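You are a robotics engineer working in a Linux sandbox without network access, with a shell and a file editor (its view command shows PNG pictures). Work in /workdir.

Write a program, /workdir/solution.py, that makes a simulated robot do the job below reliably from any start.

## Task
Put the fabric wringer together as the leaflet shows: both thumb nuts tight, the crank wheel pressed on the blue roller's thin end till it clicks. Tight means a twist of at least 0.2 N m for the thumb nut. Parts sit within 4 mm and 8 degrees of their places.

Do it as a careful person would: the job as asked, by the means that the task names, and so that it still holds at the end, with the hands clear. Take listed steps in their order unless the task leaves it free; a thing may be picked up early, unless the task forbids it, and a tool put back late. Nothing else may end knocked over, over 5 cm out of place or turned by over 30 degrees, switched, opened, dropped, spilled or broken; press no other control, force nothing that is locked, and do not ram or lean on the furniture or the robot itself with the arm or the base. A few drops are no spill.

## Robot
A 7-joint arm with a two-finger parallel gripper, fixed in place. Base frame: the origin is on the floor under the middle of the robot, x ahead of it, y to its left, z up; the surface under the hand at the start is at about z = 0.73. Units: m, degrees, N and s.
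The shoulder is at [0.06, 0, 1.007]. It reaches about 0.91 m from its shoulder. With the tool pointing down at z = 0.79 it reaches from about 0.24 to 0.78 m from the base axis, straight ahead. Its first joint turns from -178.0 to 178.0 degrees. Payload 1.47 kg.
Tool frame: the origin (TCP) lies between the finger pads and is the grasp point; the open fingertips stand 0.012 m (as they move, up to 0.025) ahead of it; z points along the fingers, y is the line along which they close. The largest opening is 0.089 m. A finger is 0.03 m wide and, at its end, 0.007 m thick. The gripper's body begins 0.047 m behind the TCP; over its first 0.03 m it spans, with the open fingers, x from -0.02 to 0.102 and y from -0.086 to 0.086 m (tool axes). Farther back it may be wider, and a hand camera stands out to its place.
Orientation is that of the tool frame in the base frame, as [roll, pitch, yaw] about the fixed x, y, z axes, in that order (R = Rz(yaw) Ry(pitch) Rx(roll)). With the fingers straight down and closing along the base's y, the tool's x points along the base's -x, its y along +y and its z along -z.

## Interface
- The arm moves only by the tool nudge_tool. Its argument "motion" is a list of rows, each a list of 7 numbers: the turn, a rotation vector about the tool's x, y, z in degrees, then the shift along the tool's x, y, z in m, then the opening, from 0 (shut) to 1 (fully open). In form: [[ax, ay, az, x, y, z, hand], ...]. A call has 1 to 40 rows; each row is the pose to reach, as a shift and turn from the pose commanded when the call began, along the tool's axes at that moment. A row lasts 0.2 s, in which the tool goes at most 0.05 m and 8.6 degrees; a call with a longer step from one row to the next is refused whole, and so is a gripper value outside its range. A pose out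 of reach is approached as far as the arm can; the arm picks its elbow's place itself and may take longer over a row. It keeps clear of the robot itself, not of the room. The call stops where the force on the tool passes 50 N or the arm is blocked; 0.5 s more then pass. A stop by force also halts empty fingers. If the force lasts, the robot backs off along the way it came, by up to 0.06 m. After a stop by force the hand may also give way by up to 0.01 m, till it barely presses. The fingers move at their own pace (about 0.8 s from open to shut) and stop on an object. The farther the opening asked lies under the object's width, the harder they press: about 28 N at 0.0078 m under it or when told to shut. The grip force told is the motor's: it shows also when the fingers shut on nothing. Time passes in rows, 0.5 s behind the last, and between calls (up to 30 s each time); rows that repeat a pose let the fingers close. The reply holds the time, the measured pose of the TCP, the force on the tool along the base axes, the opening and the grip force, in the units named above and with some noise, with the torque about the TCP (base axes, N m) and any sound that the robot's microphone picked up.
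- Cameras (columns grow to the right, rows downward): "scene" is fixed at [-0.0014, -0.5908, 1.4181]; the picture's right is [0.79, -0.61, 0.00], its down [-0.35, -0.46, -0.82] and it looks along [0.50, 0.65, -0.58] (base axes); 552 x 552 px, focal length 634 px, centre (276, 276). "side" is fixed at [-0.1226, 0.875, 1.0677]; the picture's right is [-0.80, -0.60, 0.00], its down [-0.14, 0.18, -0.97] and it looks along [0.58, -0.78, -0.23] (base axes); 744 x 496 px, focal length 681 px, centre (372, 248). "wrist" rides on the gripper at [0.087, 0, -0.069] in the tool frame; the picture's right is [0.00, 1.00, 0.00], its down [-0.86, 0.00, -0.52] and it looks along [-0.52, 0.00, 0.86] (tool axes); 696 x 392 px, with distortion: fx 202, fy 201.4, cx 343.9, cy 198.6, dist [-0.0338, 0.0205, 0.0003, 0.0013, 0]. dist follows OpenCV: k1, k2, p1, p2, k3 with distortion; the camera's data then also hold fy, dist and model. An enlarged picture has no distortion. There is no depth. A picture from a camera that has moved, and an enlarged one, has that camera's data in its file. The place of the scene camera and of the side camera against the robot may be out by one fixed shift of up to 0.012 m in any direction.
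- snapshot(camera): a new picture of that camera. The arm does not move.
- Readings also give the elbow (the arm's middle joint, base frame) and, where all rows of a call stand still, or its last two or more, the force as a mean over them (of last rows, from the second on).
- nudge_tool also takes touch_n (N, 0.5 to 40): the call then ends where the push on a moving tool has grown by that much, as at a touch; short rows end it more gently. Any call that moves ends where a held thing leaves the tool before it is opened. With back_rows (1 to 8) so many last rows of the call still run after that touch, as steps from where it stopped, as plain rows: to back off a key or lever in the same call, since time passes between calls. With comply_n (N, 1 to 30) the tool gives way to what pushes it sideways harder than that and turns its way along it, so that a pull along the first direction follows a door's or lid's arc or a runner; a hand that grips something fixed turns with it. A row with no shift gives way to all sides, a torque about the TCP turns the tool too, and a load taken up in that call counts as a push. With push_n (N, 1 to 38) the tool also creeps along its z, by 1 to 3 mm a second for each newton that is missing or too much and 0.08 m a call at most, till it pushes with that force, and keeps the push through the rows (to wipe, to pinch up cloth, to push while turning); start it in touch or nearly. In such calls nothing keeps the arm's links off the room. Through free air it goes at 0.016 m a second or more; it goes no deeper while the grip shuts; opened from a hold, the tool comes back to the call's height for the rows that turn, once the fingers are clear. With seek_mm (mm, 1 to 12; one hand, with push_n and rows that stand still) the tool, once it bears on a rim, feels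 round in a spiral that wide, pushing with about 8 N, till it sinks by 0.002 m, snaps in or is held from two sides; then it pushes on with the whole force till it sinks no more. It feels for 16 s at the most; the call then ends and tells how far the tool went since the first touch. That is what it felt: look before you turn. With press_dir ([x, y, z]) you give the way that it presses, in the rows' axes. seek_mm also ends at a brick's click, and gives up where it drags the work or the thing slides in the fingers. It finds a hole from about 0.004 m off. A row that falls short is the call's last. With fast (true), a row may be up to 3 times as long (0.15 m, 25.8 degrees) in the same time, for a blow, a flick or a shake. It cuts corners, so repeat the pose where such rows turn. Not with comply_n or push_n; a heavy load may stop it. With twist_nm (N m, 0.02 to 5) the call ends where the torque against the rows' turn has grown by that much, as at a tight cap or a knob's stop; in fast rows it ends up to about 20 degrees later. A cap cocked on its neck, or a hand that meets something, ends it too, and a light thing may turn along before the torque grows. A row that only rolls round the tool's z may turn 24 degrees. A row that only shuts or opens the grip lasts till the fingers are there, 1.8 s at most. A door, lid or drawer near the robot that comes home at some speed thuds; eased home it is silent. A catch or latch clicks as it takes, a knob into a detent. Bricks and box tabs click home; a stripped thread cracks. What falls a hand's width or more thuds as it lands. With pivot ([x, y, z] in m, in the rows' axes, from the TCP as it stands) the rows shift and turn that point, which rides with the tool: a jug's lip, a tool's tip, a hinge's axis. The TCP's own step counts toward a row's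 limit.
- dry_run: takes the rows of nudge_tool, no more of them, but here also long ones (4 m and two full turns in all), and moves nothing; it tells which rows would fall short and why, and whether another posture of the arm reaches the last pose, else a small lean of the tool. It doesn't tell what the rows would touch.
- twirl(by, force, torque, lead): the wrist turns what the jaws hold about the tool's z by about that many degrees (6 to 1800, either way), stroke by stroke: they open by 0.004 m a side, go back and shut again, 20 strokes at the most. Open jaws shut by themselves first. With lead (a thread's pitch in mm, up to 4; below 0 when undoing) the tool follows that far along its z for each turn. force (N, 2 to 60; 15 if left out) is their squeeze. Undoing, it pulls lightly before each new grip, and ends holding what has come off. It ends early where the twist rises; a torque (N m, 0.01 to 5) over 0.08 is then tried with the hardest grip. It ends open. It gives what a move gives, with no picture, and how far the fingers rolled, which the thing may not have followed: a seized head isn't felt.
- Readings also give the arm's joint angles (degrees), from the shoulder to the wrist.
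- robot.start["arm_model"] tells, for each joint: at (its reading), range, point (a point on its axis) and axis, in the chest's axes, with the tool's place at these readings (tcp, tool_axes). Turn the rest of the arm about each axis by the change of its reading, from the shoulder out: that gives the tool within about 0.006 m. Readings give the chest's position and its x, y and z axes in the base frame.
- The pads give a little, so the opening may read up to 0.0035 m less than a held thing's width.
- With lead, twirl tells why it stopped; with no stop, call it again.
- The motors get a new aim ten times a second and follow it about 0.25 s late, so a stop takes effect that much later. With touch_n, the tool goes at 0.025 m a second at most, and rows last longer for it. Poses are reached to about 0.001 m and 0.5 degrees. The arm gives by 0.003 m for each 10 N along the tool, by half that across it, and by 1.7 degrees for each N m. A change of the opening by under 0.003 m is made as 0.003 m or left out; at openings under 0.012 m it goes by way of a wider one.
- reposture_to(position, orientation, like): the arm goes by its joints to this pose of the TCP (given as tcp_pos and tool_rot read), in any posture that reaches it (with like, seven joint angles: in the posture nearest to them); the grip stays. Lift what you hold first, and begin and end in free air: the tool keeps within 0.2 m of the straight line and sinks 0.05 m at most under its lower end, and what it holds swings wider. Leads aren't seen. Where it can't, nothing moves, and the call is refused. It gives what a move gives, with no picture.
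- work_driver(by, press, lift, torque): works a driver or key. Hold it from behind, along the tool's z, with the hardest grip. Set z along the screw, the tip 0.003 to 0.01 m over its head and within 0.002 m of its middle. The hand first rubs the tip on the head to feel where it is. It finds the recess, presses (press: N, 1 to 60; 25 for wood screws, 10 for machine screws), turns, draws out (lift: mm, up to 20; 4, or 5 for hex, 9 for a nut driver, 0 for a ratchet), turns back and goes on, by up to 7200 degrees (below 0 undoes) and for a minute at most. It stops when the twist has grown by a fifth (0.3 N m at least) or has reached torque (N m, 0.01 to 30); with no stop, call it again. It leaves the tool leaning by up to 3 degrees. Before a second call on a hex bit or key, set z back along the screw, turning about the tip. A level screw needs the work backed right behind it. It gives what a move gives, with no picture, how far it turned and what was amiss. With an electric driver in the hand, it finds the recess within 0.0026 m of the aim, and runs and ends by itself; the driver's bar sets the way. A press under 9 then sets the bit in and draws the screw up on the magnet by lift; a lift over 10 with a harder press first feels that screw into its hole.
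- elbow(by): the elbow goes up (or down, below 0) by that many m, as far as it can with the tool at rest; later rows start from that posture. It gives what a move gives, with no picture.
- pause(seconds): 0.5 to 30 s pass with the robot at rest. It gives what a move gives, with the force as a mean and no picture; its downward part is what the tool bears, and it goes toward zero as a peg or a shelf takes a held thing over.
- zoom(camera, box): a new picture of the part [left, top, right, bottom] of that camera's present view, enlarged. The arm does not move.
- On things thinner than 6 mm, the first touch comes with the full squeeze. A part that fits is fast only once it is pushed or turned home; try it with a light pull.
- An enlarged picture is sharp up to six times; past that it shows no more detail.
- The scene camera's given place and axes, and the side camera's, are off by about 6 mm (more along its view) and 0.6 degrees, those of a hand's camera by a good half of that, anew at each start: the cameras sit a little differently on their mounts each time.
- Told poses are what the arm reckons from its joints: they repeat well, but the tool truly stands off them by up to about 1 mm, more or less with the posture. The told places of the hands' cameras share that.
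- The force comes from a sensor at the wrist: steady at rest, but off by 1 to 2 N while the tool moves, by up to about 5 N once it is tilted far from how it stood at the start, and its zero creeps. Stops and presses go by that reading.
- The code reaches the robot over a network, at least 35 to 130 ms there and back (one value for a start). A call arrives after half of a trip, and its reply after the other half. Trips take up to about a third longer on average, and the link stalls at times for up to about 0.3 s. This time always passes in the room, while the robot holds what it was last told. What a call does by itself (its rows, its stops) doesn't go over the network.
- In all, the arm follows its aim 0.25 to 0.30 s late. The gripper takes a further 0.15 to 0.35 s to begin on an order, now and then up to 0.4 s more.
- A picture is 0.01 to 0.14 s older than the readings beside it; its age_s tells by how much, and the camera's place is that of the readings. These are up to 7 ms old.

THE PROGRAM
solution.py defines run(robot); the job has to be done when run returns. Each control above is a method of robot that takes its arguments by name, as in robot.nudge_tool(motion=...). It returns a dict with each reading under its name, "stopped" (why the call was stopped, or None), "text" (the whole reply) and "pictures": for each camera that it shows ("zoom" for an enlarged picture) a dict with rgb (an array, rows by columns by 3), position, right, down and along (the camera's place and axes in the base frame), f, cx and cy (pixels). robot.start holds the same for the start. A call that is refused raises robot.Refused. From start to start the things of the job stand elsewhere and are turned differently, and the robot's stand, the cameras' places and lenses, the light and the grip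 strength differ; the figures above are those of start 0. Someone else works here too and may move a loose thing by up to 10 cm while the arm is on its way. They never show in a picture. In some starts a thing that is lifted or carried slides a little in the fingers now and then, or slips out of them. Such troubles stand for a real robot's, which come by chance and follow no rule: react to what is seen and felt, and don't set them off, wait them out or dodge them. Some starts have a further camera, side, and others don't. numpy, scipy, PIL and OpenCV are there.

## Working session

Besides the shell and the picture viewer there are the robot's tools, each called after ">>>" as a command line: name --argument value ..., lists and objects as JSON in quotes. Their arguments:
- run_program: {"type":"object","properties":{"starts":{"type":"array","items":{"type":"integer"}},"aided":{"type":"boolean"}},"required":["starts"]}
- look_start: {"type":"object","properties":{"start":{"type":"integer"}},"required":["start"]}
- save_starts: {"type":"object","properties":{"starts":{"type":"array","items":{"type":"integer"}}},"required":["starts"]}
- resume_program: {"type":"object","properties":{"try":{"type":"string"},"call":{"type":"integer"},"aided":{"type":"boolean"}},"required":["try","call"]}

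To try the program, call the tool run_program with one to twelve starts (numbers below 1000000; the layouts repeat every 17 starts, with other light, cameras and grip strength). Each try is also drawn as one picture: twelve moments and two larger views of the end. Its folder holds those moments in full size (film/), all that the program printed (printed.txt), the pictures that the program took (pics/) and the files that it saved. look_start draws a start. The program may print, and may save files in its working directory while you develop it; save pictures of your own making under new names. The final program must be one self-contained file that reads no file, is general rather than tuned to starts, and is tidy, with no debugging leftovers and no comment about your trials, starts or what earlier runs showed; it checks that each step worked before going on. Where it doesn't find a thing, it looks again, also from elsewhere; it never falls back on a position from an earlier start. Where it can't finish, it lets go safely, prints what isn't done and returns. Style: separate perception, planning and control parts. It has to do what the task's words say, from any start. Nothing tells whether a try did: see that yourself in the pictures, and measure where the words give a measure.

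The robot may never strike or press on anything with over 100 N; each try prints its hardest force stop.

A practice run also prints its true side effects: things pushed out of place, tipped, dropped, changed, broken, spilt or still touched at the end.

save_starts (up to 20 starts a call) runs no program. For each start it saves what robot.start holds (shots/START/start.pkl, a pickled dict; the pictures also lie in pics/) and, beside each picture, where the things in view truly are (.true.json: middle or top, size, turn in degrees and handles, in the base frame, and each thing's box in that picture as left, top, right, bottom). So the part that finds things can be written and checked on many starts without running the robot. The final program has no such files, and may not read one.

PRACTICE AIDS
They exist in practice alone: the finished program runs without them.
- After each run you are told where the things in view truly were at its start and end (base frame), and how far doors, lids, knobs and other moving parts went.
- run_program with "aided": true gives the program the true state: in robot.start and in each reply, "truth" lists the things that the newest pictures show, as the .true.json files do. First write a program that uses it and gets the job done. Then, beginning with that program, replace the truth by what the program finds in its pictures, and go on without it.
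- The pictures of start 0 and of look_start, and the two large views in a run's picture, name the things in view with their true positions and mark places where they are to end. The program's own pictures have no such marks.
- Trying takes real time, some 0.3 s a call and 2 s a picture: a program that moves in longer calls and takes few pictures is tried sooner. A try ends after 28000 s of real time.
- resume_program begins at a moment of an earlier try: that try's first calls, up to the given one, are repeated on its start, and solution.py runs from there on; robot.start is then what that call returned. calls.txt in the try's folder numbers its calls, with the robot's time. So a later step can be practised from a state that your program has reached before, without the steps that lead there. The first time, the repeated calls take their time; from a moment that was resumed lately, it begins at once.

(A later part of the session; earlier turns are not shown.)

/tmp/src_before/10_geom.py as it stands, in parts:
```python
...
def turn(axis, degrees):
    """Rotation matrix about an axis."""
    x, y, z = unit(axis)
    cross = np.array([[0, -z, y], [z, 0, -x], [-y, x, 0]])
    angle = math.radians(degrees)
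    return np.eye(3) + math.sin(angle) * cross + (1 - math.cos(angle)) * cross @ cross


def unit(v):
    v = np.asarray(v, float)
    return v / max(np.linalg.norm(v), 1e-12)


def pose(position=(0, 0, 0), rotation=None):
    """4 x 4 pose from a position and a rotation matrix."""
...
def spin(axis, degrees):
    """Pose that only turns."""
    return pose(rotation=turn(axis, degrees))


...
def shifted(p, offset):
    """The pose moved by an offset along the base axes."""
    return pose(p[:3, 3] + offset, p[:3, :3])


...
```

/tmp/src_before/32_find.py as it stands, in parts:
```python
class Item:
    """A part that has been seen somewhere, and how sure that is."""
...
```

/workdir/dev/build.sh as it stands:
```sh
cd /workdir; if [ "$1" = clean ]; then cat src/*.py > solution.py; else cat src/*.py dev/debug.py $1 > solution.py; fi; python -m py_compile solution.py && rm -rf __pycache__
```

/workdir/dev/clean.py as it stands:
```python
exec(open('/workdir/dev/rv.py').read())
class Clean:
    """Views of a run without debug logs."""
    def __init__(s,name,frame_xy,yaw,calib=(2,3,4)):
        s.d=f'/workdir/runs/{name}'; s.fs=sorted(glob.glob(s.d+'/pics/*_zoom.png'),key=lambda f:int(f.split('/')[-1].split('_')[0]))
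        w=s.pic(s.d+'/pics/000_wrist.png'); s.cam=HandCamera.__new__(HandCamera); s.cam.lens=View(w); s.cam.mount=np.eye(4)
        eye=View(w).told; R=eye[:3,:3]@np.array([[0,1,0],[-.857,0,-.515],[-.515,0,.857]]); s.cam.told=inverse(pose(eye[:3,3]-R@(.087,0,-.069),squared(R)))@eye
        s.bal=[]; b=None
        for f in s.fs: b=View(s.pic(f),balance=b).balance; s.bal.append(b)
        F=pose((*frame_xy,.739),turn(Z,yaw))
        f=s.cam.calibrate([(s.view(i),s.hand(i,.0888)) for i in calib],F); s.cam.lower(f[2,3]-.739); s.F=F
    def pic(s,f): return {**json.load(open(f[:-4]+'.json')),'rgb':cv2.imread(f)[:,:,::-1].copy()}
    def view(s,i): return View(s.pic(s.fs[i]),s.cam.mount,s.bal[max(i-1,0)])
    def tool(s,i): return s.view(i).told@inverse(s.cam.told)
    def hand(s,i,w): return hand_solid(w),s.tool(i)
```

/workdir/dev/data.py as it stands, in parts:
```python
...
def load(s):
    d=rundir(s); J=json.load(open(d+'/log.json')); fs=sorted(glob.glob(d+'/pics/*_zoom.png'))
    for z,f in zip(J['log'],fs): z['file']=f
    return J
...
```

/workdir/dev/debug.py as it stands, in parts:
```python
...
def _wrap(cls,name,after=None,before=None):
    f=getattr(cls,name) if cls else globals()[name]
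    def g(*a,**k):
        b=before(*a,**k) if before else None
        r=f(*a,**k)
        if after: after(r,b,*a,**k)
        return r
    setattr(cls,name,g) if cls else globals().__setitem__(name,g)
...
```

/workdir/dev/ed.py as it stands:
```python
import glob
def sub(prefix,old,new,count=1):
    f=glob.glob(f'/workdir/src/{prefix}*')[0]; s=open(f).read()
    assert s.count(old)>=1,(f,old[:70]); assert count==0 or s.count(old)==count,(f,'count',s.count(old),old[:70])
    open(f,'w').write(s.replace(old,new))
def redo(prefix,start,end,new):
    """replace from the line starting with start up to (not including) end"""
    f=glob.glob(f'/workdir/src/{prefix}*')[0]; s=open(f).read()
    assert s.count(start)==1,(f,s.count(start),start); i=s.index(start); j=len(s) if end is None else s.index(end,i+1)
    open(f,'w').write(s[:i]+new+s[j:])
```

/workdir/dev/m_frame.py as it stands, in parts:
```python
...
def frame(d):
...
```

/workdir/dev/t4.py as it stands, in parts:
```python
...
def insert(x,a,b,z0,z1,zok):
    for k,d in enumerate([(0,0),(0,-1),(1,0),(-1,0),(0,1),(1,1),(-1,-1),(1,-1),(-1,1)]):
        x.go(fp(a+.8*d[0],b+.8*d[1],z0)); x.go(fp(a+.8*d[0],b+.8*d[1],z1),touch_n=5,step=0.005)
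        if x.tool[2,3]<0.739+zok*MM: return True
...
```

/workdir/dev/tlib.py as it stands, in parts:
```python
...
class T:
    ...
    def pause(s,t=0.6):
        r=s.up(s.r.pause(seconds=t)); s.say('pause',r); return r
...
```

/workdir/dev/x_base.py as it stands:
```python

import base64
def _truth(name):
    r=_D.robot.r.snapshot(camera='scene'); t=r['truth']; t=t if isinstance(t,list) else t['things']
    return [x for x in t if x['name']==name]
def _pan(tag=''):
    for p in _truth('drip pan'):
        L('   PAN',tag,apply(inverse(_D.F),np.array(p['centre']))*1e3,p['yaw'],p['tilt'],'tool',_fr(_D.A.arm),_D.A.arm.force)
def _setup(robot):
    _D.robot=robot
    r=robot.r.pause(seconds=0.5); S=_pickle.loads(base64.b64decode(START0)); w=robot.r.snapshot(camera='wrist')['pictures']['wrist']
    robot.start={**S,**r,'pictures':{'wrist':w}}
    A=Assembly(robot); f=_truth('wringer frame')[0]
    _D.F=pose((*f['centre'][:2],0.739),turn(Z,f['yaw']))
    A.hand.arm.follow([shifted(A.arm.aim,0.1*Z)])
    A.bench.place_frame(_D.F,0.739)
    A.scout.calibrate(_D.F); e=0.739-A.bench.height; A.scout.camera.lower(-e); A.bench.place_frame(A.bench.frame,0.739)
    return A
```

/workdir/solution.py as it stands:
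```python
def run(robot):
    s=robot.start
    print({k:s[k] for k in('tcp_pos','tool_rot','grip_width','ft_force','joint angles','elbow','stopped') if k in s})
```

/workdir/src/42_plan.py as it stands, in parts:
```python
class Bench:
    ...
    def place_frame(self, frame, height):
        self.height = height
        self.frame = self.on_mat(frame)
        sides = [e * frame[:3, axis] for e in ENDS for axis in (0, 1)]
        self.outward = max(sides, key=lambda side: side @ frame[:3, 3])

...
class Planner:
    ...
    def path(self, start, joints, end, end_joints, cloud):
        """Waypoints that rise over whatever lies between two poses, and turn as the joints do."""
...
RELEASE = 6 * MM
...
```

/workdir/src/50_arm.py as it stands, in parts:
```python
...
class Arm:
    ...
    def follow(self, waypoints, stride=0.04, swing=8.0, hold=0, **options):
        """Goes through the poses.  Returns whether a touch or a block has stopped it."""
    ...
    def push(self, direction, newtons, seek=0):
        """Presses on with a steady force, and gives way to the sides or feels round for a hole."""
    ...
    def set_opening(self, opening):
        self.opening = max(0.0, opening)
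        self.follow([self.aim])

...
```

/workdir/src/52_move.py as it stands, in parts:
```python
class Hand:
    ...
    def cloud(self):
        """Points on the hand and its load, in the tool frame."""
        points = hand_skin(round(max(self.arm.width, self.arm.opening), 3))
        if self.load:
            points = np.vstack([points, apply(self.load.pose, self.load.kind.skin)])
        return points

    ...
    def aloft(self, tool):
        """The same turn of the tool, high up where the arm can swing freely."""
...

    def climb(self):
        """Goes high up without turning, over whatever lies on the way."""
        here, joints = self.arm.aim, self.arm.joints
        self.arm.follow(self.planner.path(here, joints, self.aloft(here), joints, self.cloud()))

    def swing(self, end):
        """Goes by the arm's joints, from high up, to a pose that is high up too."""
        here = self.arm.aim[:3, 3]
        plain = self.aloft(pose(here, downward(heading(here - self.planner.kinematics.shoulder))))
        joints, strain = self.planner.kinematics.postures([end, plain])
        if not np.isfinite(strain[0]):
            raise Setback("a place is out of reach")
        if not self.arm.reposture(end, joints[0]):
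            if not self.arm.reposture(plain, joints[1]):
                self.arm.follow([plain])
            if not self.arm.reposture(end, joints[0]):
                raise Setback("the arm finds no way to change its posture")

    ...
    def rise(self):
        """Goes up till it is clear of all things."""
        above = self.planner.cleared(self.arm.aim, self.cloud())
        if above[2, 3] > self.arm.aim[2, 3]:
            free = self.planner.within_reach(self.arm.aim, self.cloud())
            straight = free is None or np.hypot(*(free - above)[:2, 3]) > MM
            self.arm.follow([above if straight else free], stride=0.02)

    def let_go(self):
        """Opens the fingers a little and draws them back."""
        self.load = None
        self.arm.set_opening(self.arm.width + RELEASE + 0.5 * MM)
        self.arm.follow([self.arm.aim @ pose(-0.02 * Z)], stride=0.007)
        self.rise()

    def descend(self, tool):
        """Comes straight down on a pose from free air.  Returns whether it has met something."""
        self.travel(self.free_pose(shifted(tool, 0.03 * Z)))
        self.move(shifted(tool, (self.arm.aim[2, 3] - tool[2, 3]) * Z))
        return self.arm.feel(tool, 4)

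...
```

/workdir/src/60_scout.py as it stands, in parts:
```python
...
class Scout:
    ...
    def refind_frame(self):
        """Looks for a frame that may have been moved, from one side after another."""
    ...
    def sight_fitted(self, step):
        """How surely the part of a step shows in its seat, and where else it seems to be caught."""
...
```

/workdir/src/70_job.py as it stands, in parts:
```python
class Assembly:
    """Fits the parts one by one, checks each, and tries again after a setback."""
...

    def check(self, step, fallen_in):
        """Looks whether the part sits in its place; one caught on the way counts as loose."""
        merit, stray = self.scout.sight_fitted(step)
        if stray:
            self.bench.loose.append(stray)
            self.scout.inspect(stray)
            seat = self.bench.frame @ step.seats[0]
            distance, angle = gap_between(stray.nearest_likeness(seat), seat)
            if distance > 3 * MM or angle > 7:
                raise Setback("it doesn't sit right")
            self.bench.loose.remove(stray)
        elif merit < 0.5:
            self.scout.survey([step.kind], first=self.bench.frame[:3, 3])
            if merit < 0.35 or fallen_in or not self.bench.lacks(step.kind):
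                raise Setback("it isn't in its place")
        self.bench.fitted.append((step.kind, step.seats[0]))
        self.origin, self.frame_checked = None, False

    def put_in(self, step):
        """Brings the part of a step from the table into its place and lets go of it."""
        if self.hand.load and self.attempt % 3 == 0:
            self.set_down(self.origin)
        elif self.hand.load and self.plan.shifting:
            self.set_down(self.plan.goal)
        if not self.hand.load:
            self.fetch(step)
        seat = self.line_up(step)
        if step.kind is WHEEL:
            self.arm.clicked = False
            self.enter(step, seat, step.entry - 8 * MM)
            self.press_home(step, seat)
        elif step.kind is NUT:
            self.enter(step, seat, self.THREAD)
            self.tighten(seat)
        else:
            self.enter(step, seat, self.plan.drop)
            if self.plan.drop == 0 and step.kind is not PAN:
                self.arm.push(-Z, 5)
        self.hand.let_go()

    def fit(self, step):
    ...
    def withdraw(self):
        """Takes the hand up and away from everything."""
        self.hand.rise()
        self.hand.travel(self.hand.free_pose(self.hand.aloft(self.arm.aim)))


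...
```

```bash
cd /workdir; rm -rf runs/05[12]_start114/pics; python - <<'X'
import sys; sys.path.insert(0,'dev')
from ed import sub, redo
redo('52', "    def climb(self):", "    def swing(self, end):", '''    def climb(self):
        """Goes high up, over whatever lies on the way.

        Where the tool can't keep its turn on the way up, the whole arm lifts from the shoulder.
        """
        here, joints, shoulder = self.arm.aim, self.arm.joints, self.planner.kinematics.shoulder
        top = self.aloft(here)
        if self.arm.follow(self.planner.path(here, joints, top, joints, self.cloud())):
            arm = shifted(self.arm.aim, -shoulder)
            lift = math.degrees((top - self.arm.aim)[2, 3] / np.linalg.norm(arm[:3, 3]))
            self.arm.follow([shifted(spin(np.cross(arm[:3, 3], Z), angle) @ arm, shoulder)
                             for angle in np.arange(0, max(lift, 1), 3)])

''')
redo('52', "    def let_go(self):", "    def descend(self, tool):", '''    def let_go(self, away=None):
        """Opens the fingers a little and draws them back, by a given shift or along themselves."""
        self.load = None
        self.arm.set_opening(self.arm.width + RELEASE + 0.5 * MM)
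        away = -0.02 * self.arm.aim[:3, 2] if away is None else away
        self.arm.follow([shifted(self.arm.aim, away)], stride=0.007)
        self.rise()

''')
sub('70', '''                self.arm.push(-Z, 5)
        self.hand.let_go()
''', '''                self.arm.push(-Z, 5)
        self.leave(step, seat)
''')
sub('70', '''    def check(self, step, fallen_in):
        """Looks whether the part sits in its place; one caught on the way counts as loose."""
        merit, stray = self.scout.sight_fitted(step)
''', '''    def leave(self, step, seat):
        """Lets go of a part in its place and gets clear of it; of the wheel, along its axis."""
        part = Item(step.kind, self.bench.frame @ seat)
        self.bench.loose.append(part)
        self.hand.let_go(0.05 * self.bench.frame[:3, 0] if step.kind is WHEEL else None)
        self.bench.loose.remove(part)

    def check(self, step, fallen_in):
        """Looks whether the part sits in its place; one caught on the way counts as loose."""
        merit, stray = self.scout.sight_fitted(step)
        if merit < 0.35 and not stray:
            self.scout.refind_frame()
            merit, stray = self.scout.sight_fitted(step)
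''')
X
grep -n "def turn\b" -A8 src/10_geom.py; grep -n "def spin" -A4 src/10_geom.py; grep -n "def shifted" -A6 src/10_geom.py; sed -n '/^class Bench/,/^class Grip/p' src/42_plan.py | sed -n '1,22p;50,150p'
```

```text
5:def turn(axis, degrees):
6-    """Rotation matrix about an axis."""
7-    x, y, z = unit(axis)
8-    cross = np.array([[0, -z, y], [z, 0, -x], [-y, x, 0]])
9-    angle = math.radians(degrees)
10-    return np.eye(3) + math.sin(angle) * cross + (1 - math.cos(angle)) * cross @ cross
11-
12-
13-def unit(v):
33:def spin(axis, degrees):
34-    """Pose that only turns."""
35-    return pose(rotation=turn(axis, degrees))
36-
37-
46:def shifted(p, offset):
47-    """The pose moved by an offset along the base axes."""
48-    return pose(p[:3, 3] + offset, p[:3, :3])
49-
50-
51-def twist(values):
52-    """Small pose from a shift (m) and a rotation vector (radians)."""
class Bench:
    """What is known to be on the table."""

    def __init__(self, height):
        self.height, self.frame, self.outward = height, None, X
        self.near, self.far = -np.inf, np.inf
        self.fitted, self.loose, self.fixtures, self.spots = [], [], [], []

    def place_frame(self, frame, height):
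        self.height = height
        self.frame = self.on_mat(frame)
        sides = [e * frame[:3, axis] for e in ENDS for axis in (0, 1)]
        self.outward = max(sides, key=lambda side: side @ frame[:3, 3])

    @property
    def capped(self):
        return not self.wanted(BAR)

    def wanted(self, kind):
        """How many parts of a kind are still to be fitted."""
        return sum(s.kind is kind for s in LEAFLET) - sum(k is kind for k, _ in self.fitted)

        places += 0.2 * (places.mean(axis=0) - places)
        self.spots = [self.on_mat(pose(a + s * (b - a))) for s in (0, 0.25, 0.5)
                      for a, b in itertools.permutations(places, 2)]

    def on_mat(self, where):
        return shifted(where, (self.height - where[2, 3]) * Z)

    def in_frame(self, item):
        middle = apply(inverse(self.frame), item.middle)
        return bool((np.abs(middle[:2]) < FRAME.solid.bounds[1, :2] + 0.01).all())

    def levels(self):
        """The heights at which a part may lie in the wringer: on the frame or on what is in it."""
        tops = [apply(at, kind.skin)[:, 2].max() for kind, at in self.fitted if kind in LONG_KINDS]
        return self.height + np.array([*LEDGES, max(tops, default=LEDGES[0])])

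    def bears(self, item):
        """Whether an item seems to lie in the wringer or on it, rather than float above it."""
        return self.in_frame(item) and self.gap(apply(item.pose, item.kind.skin), item) < 4 * MM

    def level_under(self, item):
        """The height of the surface on which an item most likely lies."""
        bottom = apply(item.pose, item.kind.skin)[:, 2].min()
        levels = [self.height, *(self.levels() if self.in_frame(item) else ())]
        return min(levels, key=lambda level: abs(level - bottom))

    def wringer(self):
        if self.frame is None:
            return []
        return [(FRAME.solid, self.frame), *((k.room, self.frame @ at) for k, at in self.fitted)]

    def bodies(self, without=None):
        return [*self.wringer(), *self.fixtures,
                *((i.kind.room, i.pose) for i in self.loose if i is not without)]

    def sunk(self, item):
        """How far an item reaches below the mat's top, if it lies beside the mat."""
        depth = self.height - apply(item.pose, item.kind.skin)[:, 2].min()
        return depth if depth > 4 * MM else 0.0

    def floor(self, points, item=None):
        """Height of the surface under each point.  Beside the mat it's known only at an item."""
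        heights = np.full(len(points), self.height)
        if item is not None and self.sunk(item):
            outline = apply(item.pose, item.kind.skin)
            foot = outline[outline[:, 2] < outline[:, 2].min() + 1.5 * MM]
            heights[points @ self.outward < (foot @ self.outward).max() - MM] -= self.sunk(item)
        return heights

    def gap(self, points, without=None, enough=0.03):
        """How far the points stay from all things on the table, up to a distance that is enough."""
        low, high = points.min(axis=0) - enough, points.max(axis=0) + enough
        for solid, where in self.bodies(without):
            corners = apply(where, solid.corners)
            if (corners.max(axis=0) > low).all() and (corners.min(axis=0) < high).all():
                local = apply(inverse(where), points)
                near = np.maximum(solid.bounds[0] - local, local - solid.bounds[1]).max(1) < enough
                if near.any():
                    enough = min(enough, solid.distance(local[near]).min())
                    if enough <= 0:
                        break
        return enough

    def room_to_turn(self, goal):
        """Whether the frame meets nothing on the table on its way to another pose."""
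        others = [*self.fixtures, *((item.kind.room, item.pose) for item in self.loose)]
        outline, stances = FRAME.skin[::5], between([self.frame, goal], 0.02, 10)[1:]
        return all(solid.distance(apply(inverse(where) @ stance, outline)).min() > 0.01
                   for stance in stances for solid, where in others)

    def free_spots(self, item, count):
        """Roomy places on the mat, not far from an item."""
        def merit(spot):
            room = self.gap(spot[None, :3, 3] + 0.02 * Z, item, 0.07)
            from_frame = FRAME.solid.distance(apply(inverse(self.frame), [spot[:3, 3]]))[0]
            return (room + 0.3 * min(from_frame, 0.14) - 0.1 * abs(np.hypot(*spot[:2, 3]) - 0.47)
                    - 0.05 * np.linalg.norm(spot[:3, 3] - item.middle))

        chosen = []
        for spot in sorted(self.spots, key=merit, reverse=True):
            if len(chosen) < count and all(gap_between(spot, s)[0] > 0.05 for s in chosen):
                chosen.append(spot)
        return chosen


class Grip:
```

```bash
cd /workdir; sed -i 's/self.hand.let_go(0.05 \* self.bench.frame/self.hand.let_go(0.06 * self.bench.frame/' src/70_job.py; cat > /tmp/t.py <<'X'
exec(open('/workdir/dev/clean.py').read())
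import base64
C=Clean('046_start114',(0.494,0.342),41)
S=pickle.load(open('/workdir/shots/12/start.pkl','rb'))
open('/workdir/dev/x_s114.py','w').write("MOUNT=np.array(%r); BAL=np.array(%r)\n"%(C.cam.mount.tolist(),C.bal[103].tolist()))
X
OMP_NUM_THREADS=1 python /tmp/t.py
cat > dev/x_2.py <<'X'
def _run(robot):
    _D.robot=robot
    r=robot.r.pause(seconds=0.5); S=_pickle.loads(base64.b64decode(START0)); w=robot.r.snapshot(camera='wrist')['pictures']['wrist']
    robot.start={**S,**r,'pictures':{'wrist':w}}
    A=Assembly(robot); A.scout.camera.mount=MOUNT; A.scout.camera.balance=BAL
    F=pose((.464,.326,.739),turn(Z,129)); A.bench.place_frame(F,.739); A.bench.outward=unit((1,1,0)); A.attempt=1
    A.bench.fitted=[(s.kind,s.seats[0]) for s in LEAFLET[:-1]]; st=LEAFLET[-1]
    def show(tag): L(tag,A.arm.tool[:3,3]*1e3,A.arm.joints,[(x['centre'],x['yaw']) for x in _truth('wringer frame')])
    _wrap(Hand,'climb',lambda *a:show('climbed'))
    show('begin')
    if MODE==0: A.leave(st,st.seats[0])
    else: A.hand.let_go()
    show('left')
    if MODE: A.bench.frame=F@pose((-.004,.008,0),turn(Z,5))
    A.check(st,False); show('checked'); A.withdraw(); show('end')
X
```

```text
(no output)
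```

>>> save_starts --starts '[114]'

```text
shots/114: start.pkl, pics/000_scene.true.json, pics/000_wrist.true.json, pics/000_side.true.json
```

```bash
cd /workdir; python - <<'X'
import pickle,base64
S=pickle.load(open('shots/114/start.pkl','rb'))
open('dev/x_s114.py','a').write("START0=%r\n"%base64.b64encode(pickle.dumps({k:S[k] for k in('arm_model','chest position','chest axes')})))
X
(cat src/*.py dev/debug.py dev/x_s114.py dev/x_base.py dev/x_2.py; echo MODE=0) > solution.py
```

```text
(no output)
```

>>> resume_program --try "046_start114" --call 512 --aided true

```text
start 114: the program ran to its end; ended at 1175 s after 14 calls; force stops 0; side effects: none; picture: runs/054_start114/film.png
truly, at the start (base frame, m): wringer frame middle [0.494, 0.342, 0.819], turned 41.0 degrees; drip pan middle [0.628, 0.119, 0.747], turned -45.0 degrees; blue drive roller middle [0.221, 0.596, 0.764], turned -135.0 degrees; white roller middle [0.265, 0.654, 0.764], turned -135.0 degrees; top bar middle [0.144, 0.532, 0.745], turned -45.0 degrees; brass bearing middle [0.269, 0.371, 0.748], turned -42.0 degrees; pressure block middle [0.363, 0.419, 0.752], turned -179.0 degrees; red spring middle [0.377, 0.185, 0.749], turned -125.0 degrees; guide rod middle [0.667, 0.2, 0.757], turned 45.0 degrees; brass bearing middle [0.332, 0.344, 0.748], turned 23.0 degrees; pressure block middle [0.294, 0.404, 0.752], turned 28.0 degrees; red spring middle [0.521, 0.231, 0.749], turned 146.0 degrees; guide rod middle [0.701, 0.234, 0.757], turned 45.0 degrees; thumb nut middle [0.237, 0.308, 0.746], turned 175.0 degrees; thumb nut middle [0.521, 0.091, 0.746], turned -45.0 degrees; crank wheel middle [0.585, 0.02, 0.767], turned -45.0 degrees
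truly, at the end (base frame, m): wringer frame middle [0.464, 0.326, 0.819], turned 129.0 degrees; drip pan middle [0.464, 0.325, 0.76], turned 129.0 degrees; blue drive roller middle [0.458, 0.332, 0.791], turned 39.0 degrees; white roller middle [0.463, 0.326, 0.827], turned -141.0 degrees; top bar middle [0.463, 0.326, 0.879], turned -51.0 degrees; brass bearing middle [0.398, 0.408, 0.775], turned -51.0 degrees; pressure block middle [0.398, 0.407, 0.847], turned 129.0 degrees; red spring middle [0.397, 0.407, 0.862], turned -101.0 degrees; guide rod middle [0.428, 0.298, 0.809], turned 39.0 degrees; brass bearing middle [0.531, 0.244, 0.775], turned 129.0 degrees; pressure block middle [0.53, 0.245, 0.847], turned -51.0 degrees; red spring middle [0.53, 0.245, 0.862], turned 151.0 degrees; guide rod middle [0.499, 0.354, 0.809], turned -141.0 degrees; thumb nut middle [0.544, 0.255, 0.892], turned -137.0 degrees; thumb nut middle [0.384, 0.396, 0.892], turned 41.0 degrees; crank wheel middle [0.37, 0.441, 0.791], turned 39.0 degrees
real 22 cpu 3
```

```bash
cd /workdir; cut -c1-220 $(ls -d runs/*_start114 | tail -1)/log.txt; (cat src/*.py dev/debug.py dev/x_s114.py dev/x_base.py dev/x_2.py; echo MODE=1) > solution.py
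```

```text
0 0s begin [368.8 446.5 795.6] [ 73.8  71.7 -15.7  41.5 -15.1 111.2 103. ] [([0.464, 0.326, 0.819], 129.0)]
2 1164s   ! nudge_tool None out of reach, approached as far as the arm can: row 4 (row 4: the arm is stretched; short by 0.005 m and 0.0 degrees)
3 1166s left [353.8 462.2 876.5] [ 76.6  69.2 -23.2  33.3 -10.  119.9  97.3] [([0.464, 0.326, 0.819], 129.0)]
6 1171s   frame pic0 0.42 0.57 [-2.   0.2  0.6][ 0.  0. -0.]
6 1171s  fitted crank wheel 0.94 None pic0:0.94/0.46 true[-6.5 10.1  0.3] tilt90
6 1171s checked [364.2 403.7 939.5] [ 63.3   8.4 -10.8 111.5   1.7  60.3 -11.7] [([0.464, 0.326, 0.819], 129.0)]
8 1175s end [ 312.7  335.9 1058.4] [ 62.5 -11.6  -8.4 114.1  -1.8  77.5  -8.7] [([0.464, 0.326, 0.819], 129.0)]
```

>>> resume_program --try "046_start114" --call 512 --aided true

```text
start 114: the program ran to its end; ended at 1236 s after 55 calls; force stops 0; side effects: none; picture: runs/055_start114/film.png
truly, at the start (base frame, m): wringer frame middle [0.494, 0.342, 0.819], turned 41.0 degrees; drip pan middle [0.628, 0.119, 0.747], turned -45.0 degrees; blue drive roller middle [0.221, 0.596, 0.764], turned -135.0 degrees; white roller middle [0.265, 0.654, 0.764], turned -135.0 degrees; top bar middle [0.144, 0.532, 0.745], turned -45.0 degrees; brass bearing middle [0.269, 0.371, 0.748], turned -42.0 degrees; pressure block middle [0.363, 0.419, 0.752], turned -179.0 degrees; red spring middle [0.377, 0.185, 0.749], turned -125.0 degrees; guide rod middle [0.667, 0.2, 0.757], turned 45.0 degrees; brass bearing middle [0.332, 0.344, 0.748], turned 23.0 degrees; pressure block middle [0.294, 0.404, 0.752], turned 28.0 degrees; red spring middle [0.521, 0.231, 0.749], turned 146.0 degrees; guide rod middle [0.701, 0.234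, 0.757], turned 45.0 degrees; thumb nut middle [0.237, 0.308, 0.746], turned 175.0 degrees; thumb nut middle [0.521, 0.091, 0.746], turned -45.0 degrees; crank wheel middle [0.585, 0.02, 0.767], turned -45.0 degrees
truly, at the end (base frame, m): wringer frame middle [0.464, 0.326, 0.819], turned 129.0 degrees; drip pan middle [0.464, 0.325, 0.76], turned 129.0 degrees; blue drive roller middle [0.459, 0.332, 0.791], turned 40.0 degrees; white roller middle [0.463, 0.326, 0.827], turned -141.0 degrees; top bar middle [0.463, 0.326, 0.879], turned -51.0 degrees; brass bearing middle [0.398, 0.408, 0.775], turned -51.0 degrees; pressure block middle [0.398, 0.407, 0.847], turned 129.0 degrees; red spring middle [0.397, 0.407, 0.862], turned -101.0 degrees; guide rod middle [0.428, 0.298, 0.809], turned 39.0 degrees; brass bearing middle [0.531, 0.244, 0.775], turned 129.0 degrees; pressure block middle [0.53, 0.244, 0.847], turned -51.0 degrees; red spring middle [0.53, 0.243, 0.862], turned 150.0 degrees; guide rod middle [0.499, 0.354, 0.809], turned -141.0 degrees; thumb nut middle [0.544, 0.255, 0.892], turned -137.0 degrees; thumb nut middle [0.384, 0.396, 0.892], turned 41.0 degrees; crank wheel middle [0.37, 0.44, 0.791], turned 40.0 degrees
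real 66 cpu 5
```

```bash
cd /workdir; cut -c1-220 $(ls -d runs/*_start114 | tail -1)/log.txt; bash dev/build.sh clean
```

```text
0 0s begin [368.8 446.5 795.6] [ 73.8  71.7 -15.7  41.5 -15.1 111.2 103. ] [([0.464, 0.326, 0.819], 129.0)]
2 1164s left [365.1 459.7 808.2] [ 77.2  83.8 -46.8  22.3  11.6 120.3  93.2] [([0.464, 0.326, 0.819], 129.0)]
3 1164s   dry would fall short: row 1, 2, 3, 4 (row 1: the arm is stretched; short by 0.048 m and 0.0 degrees; another posture of the arm reaches the last pose)
4 1166s   ! nudge_tool None out of reach, approached as far as the arm can: row 1 (row 1: the arm is stretched; short by 0.036 m and 0.0 degrees)
5 1169s climbed [ 382.7  487.  1049.4] [ 81.1  58.  -46.5  27.7   2.3 117.6  95.5] [([0.464, 0.326, 0.819], 129.0)]
6 1172s   reposture True [ 52.3 -11.7   0.7 114.2   0.   77.4 -11.3]
8 1174s   frame pic0 0.29 0.53 [-2.  -0.5 -0. ][ 0.  0. -0.]
11 1180s   frame pic1 0.36 0.35 [-1.2 -1.2 -0.1][ 0.  0. -0.]
15 1189s   frame pic2 0.25 0.17 [-1.8  0.2 -0. ][0. 0. 0.]
15 1189s  fitted crank wheel 0.43 None pic0:0.43/0.35 pic1:0.35/0.38 pic2:0.15/0.22 true[ 4.1 24.4 -0.3] tilt90
46 1232s survey
46 1232s checked [ 719.8 -103.3 1069.4] [-29.8  34.   29.4  61.   -7.4  75.9 -34.2] [([0.464, 0.326, 0.819], 129.0)]
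48 1235s end [ 508.9  -46.6 1058.7] [-40.2 -16.7  26.3 120.6  19.4  64.6 -49.7] [([0.464, 0.326, 0.819], 129.0)]
```

```bash
cd /workdir; bash dev/build.sh clean; grep -nE "truth|pickle|open\(|_D\.|import os" solution.py; awk 'length>100' solution.py | wc -l; md5sum solution.py; rm -rf runs/05[345]_start*/pics
```

```text
0
d91fe6aa3deb365786a57d675657ae55  solution.py
```

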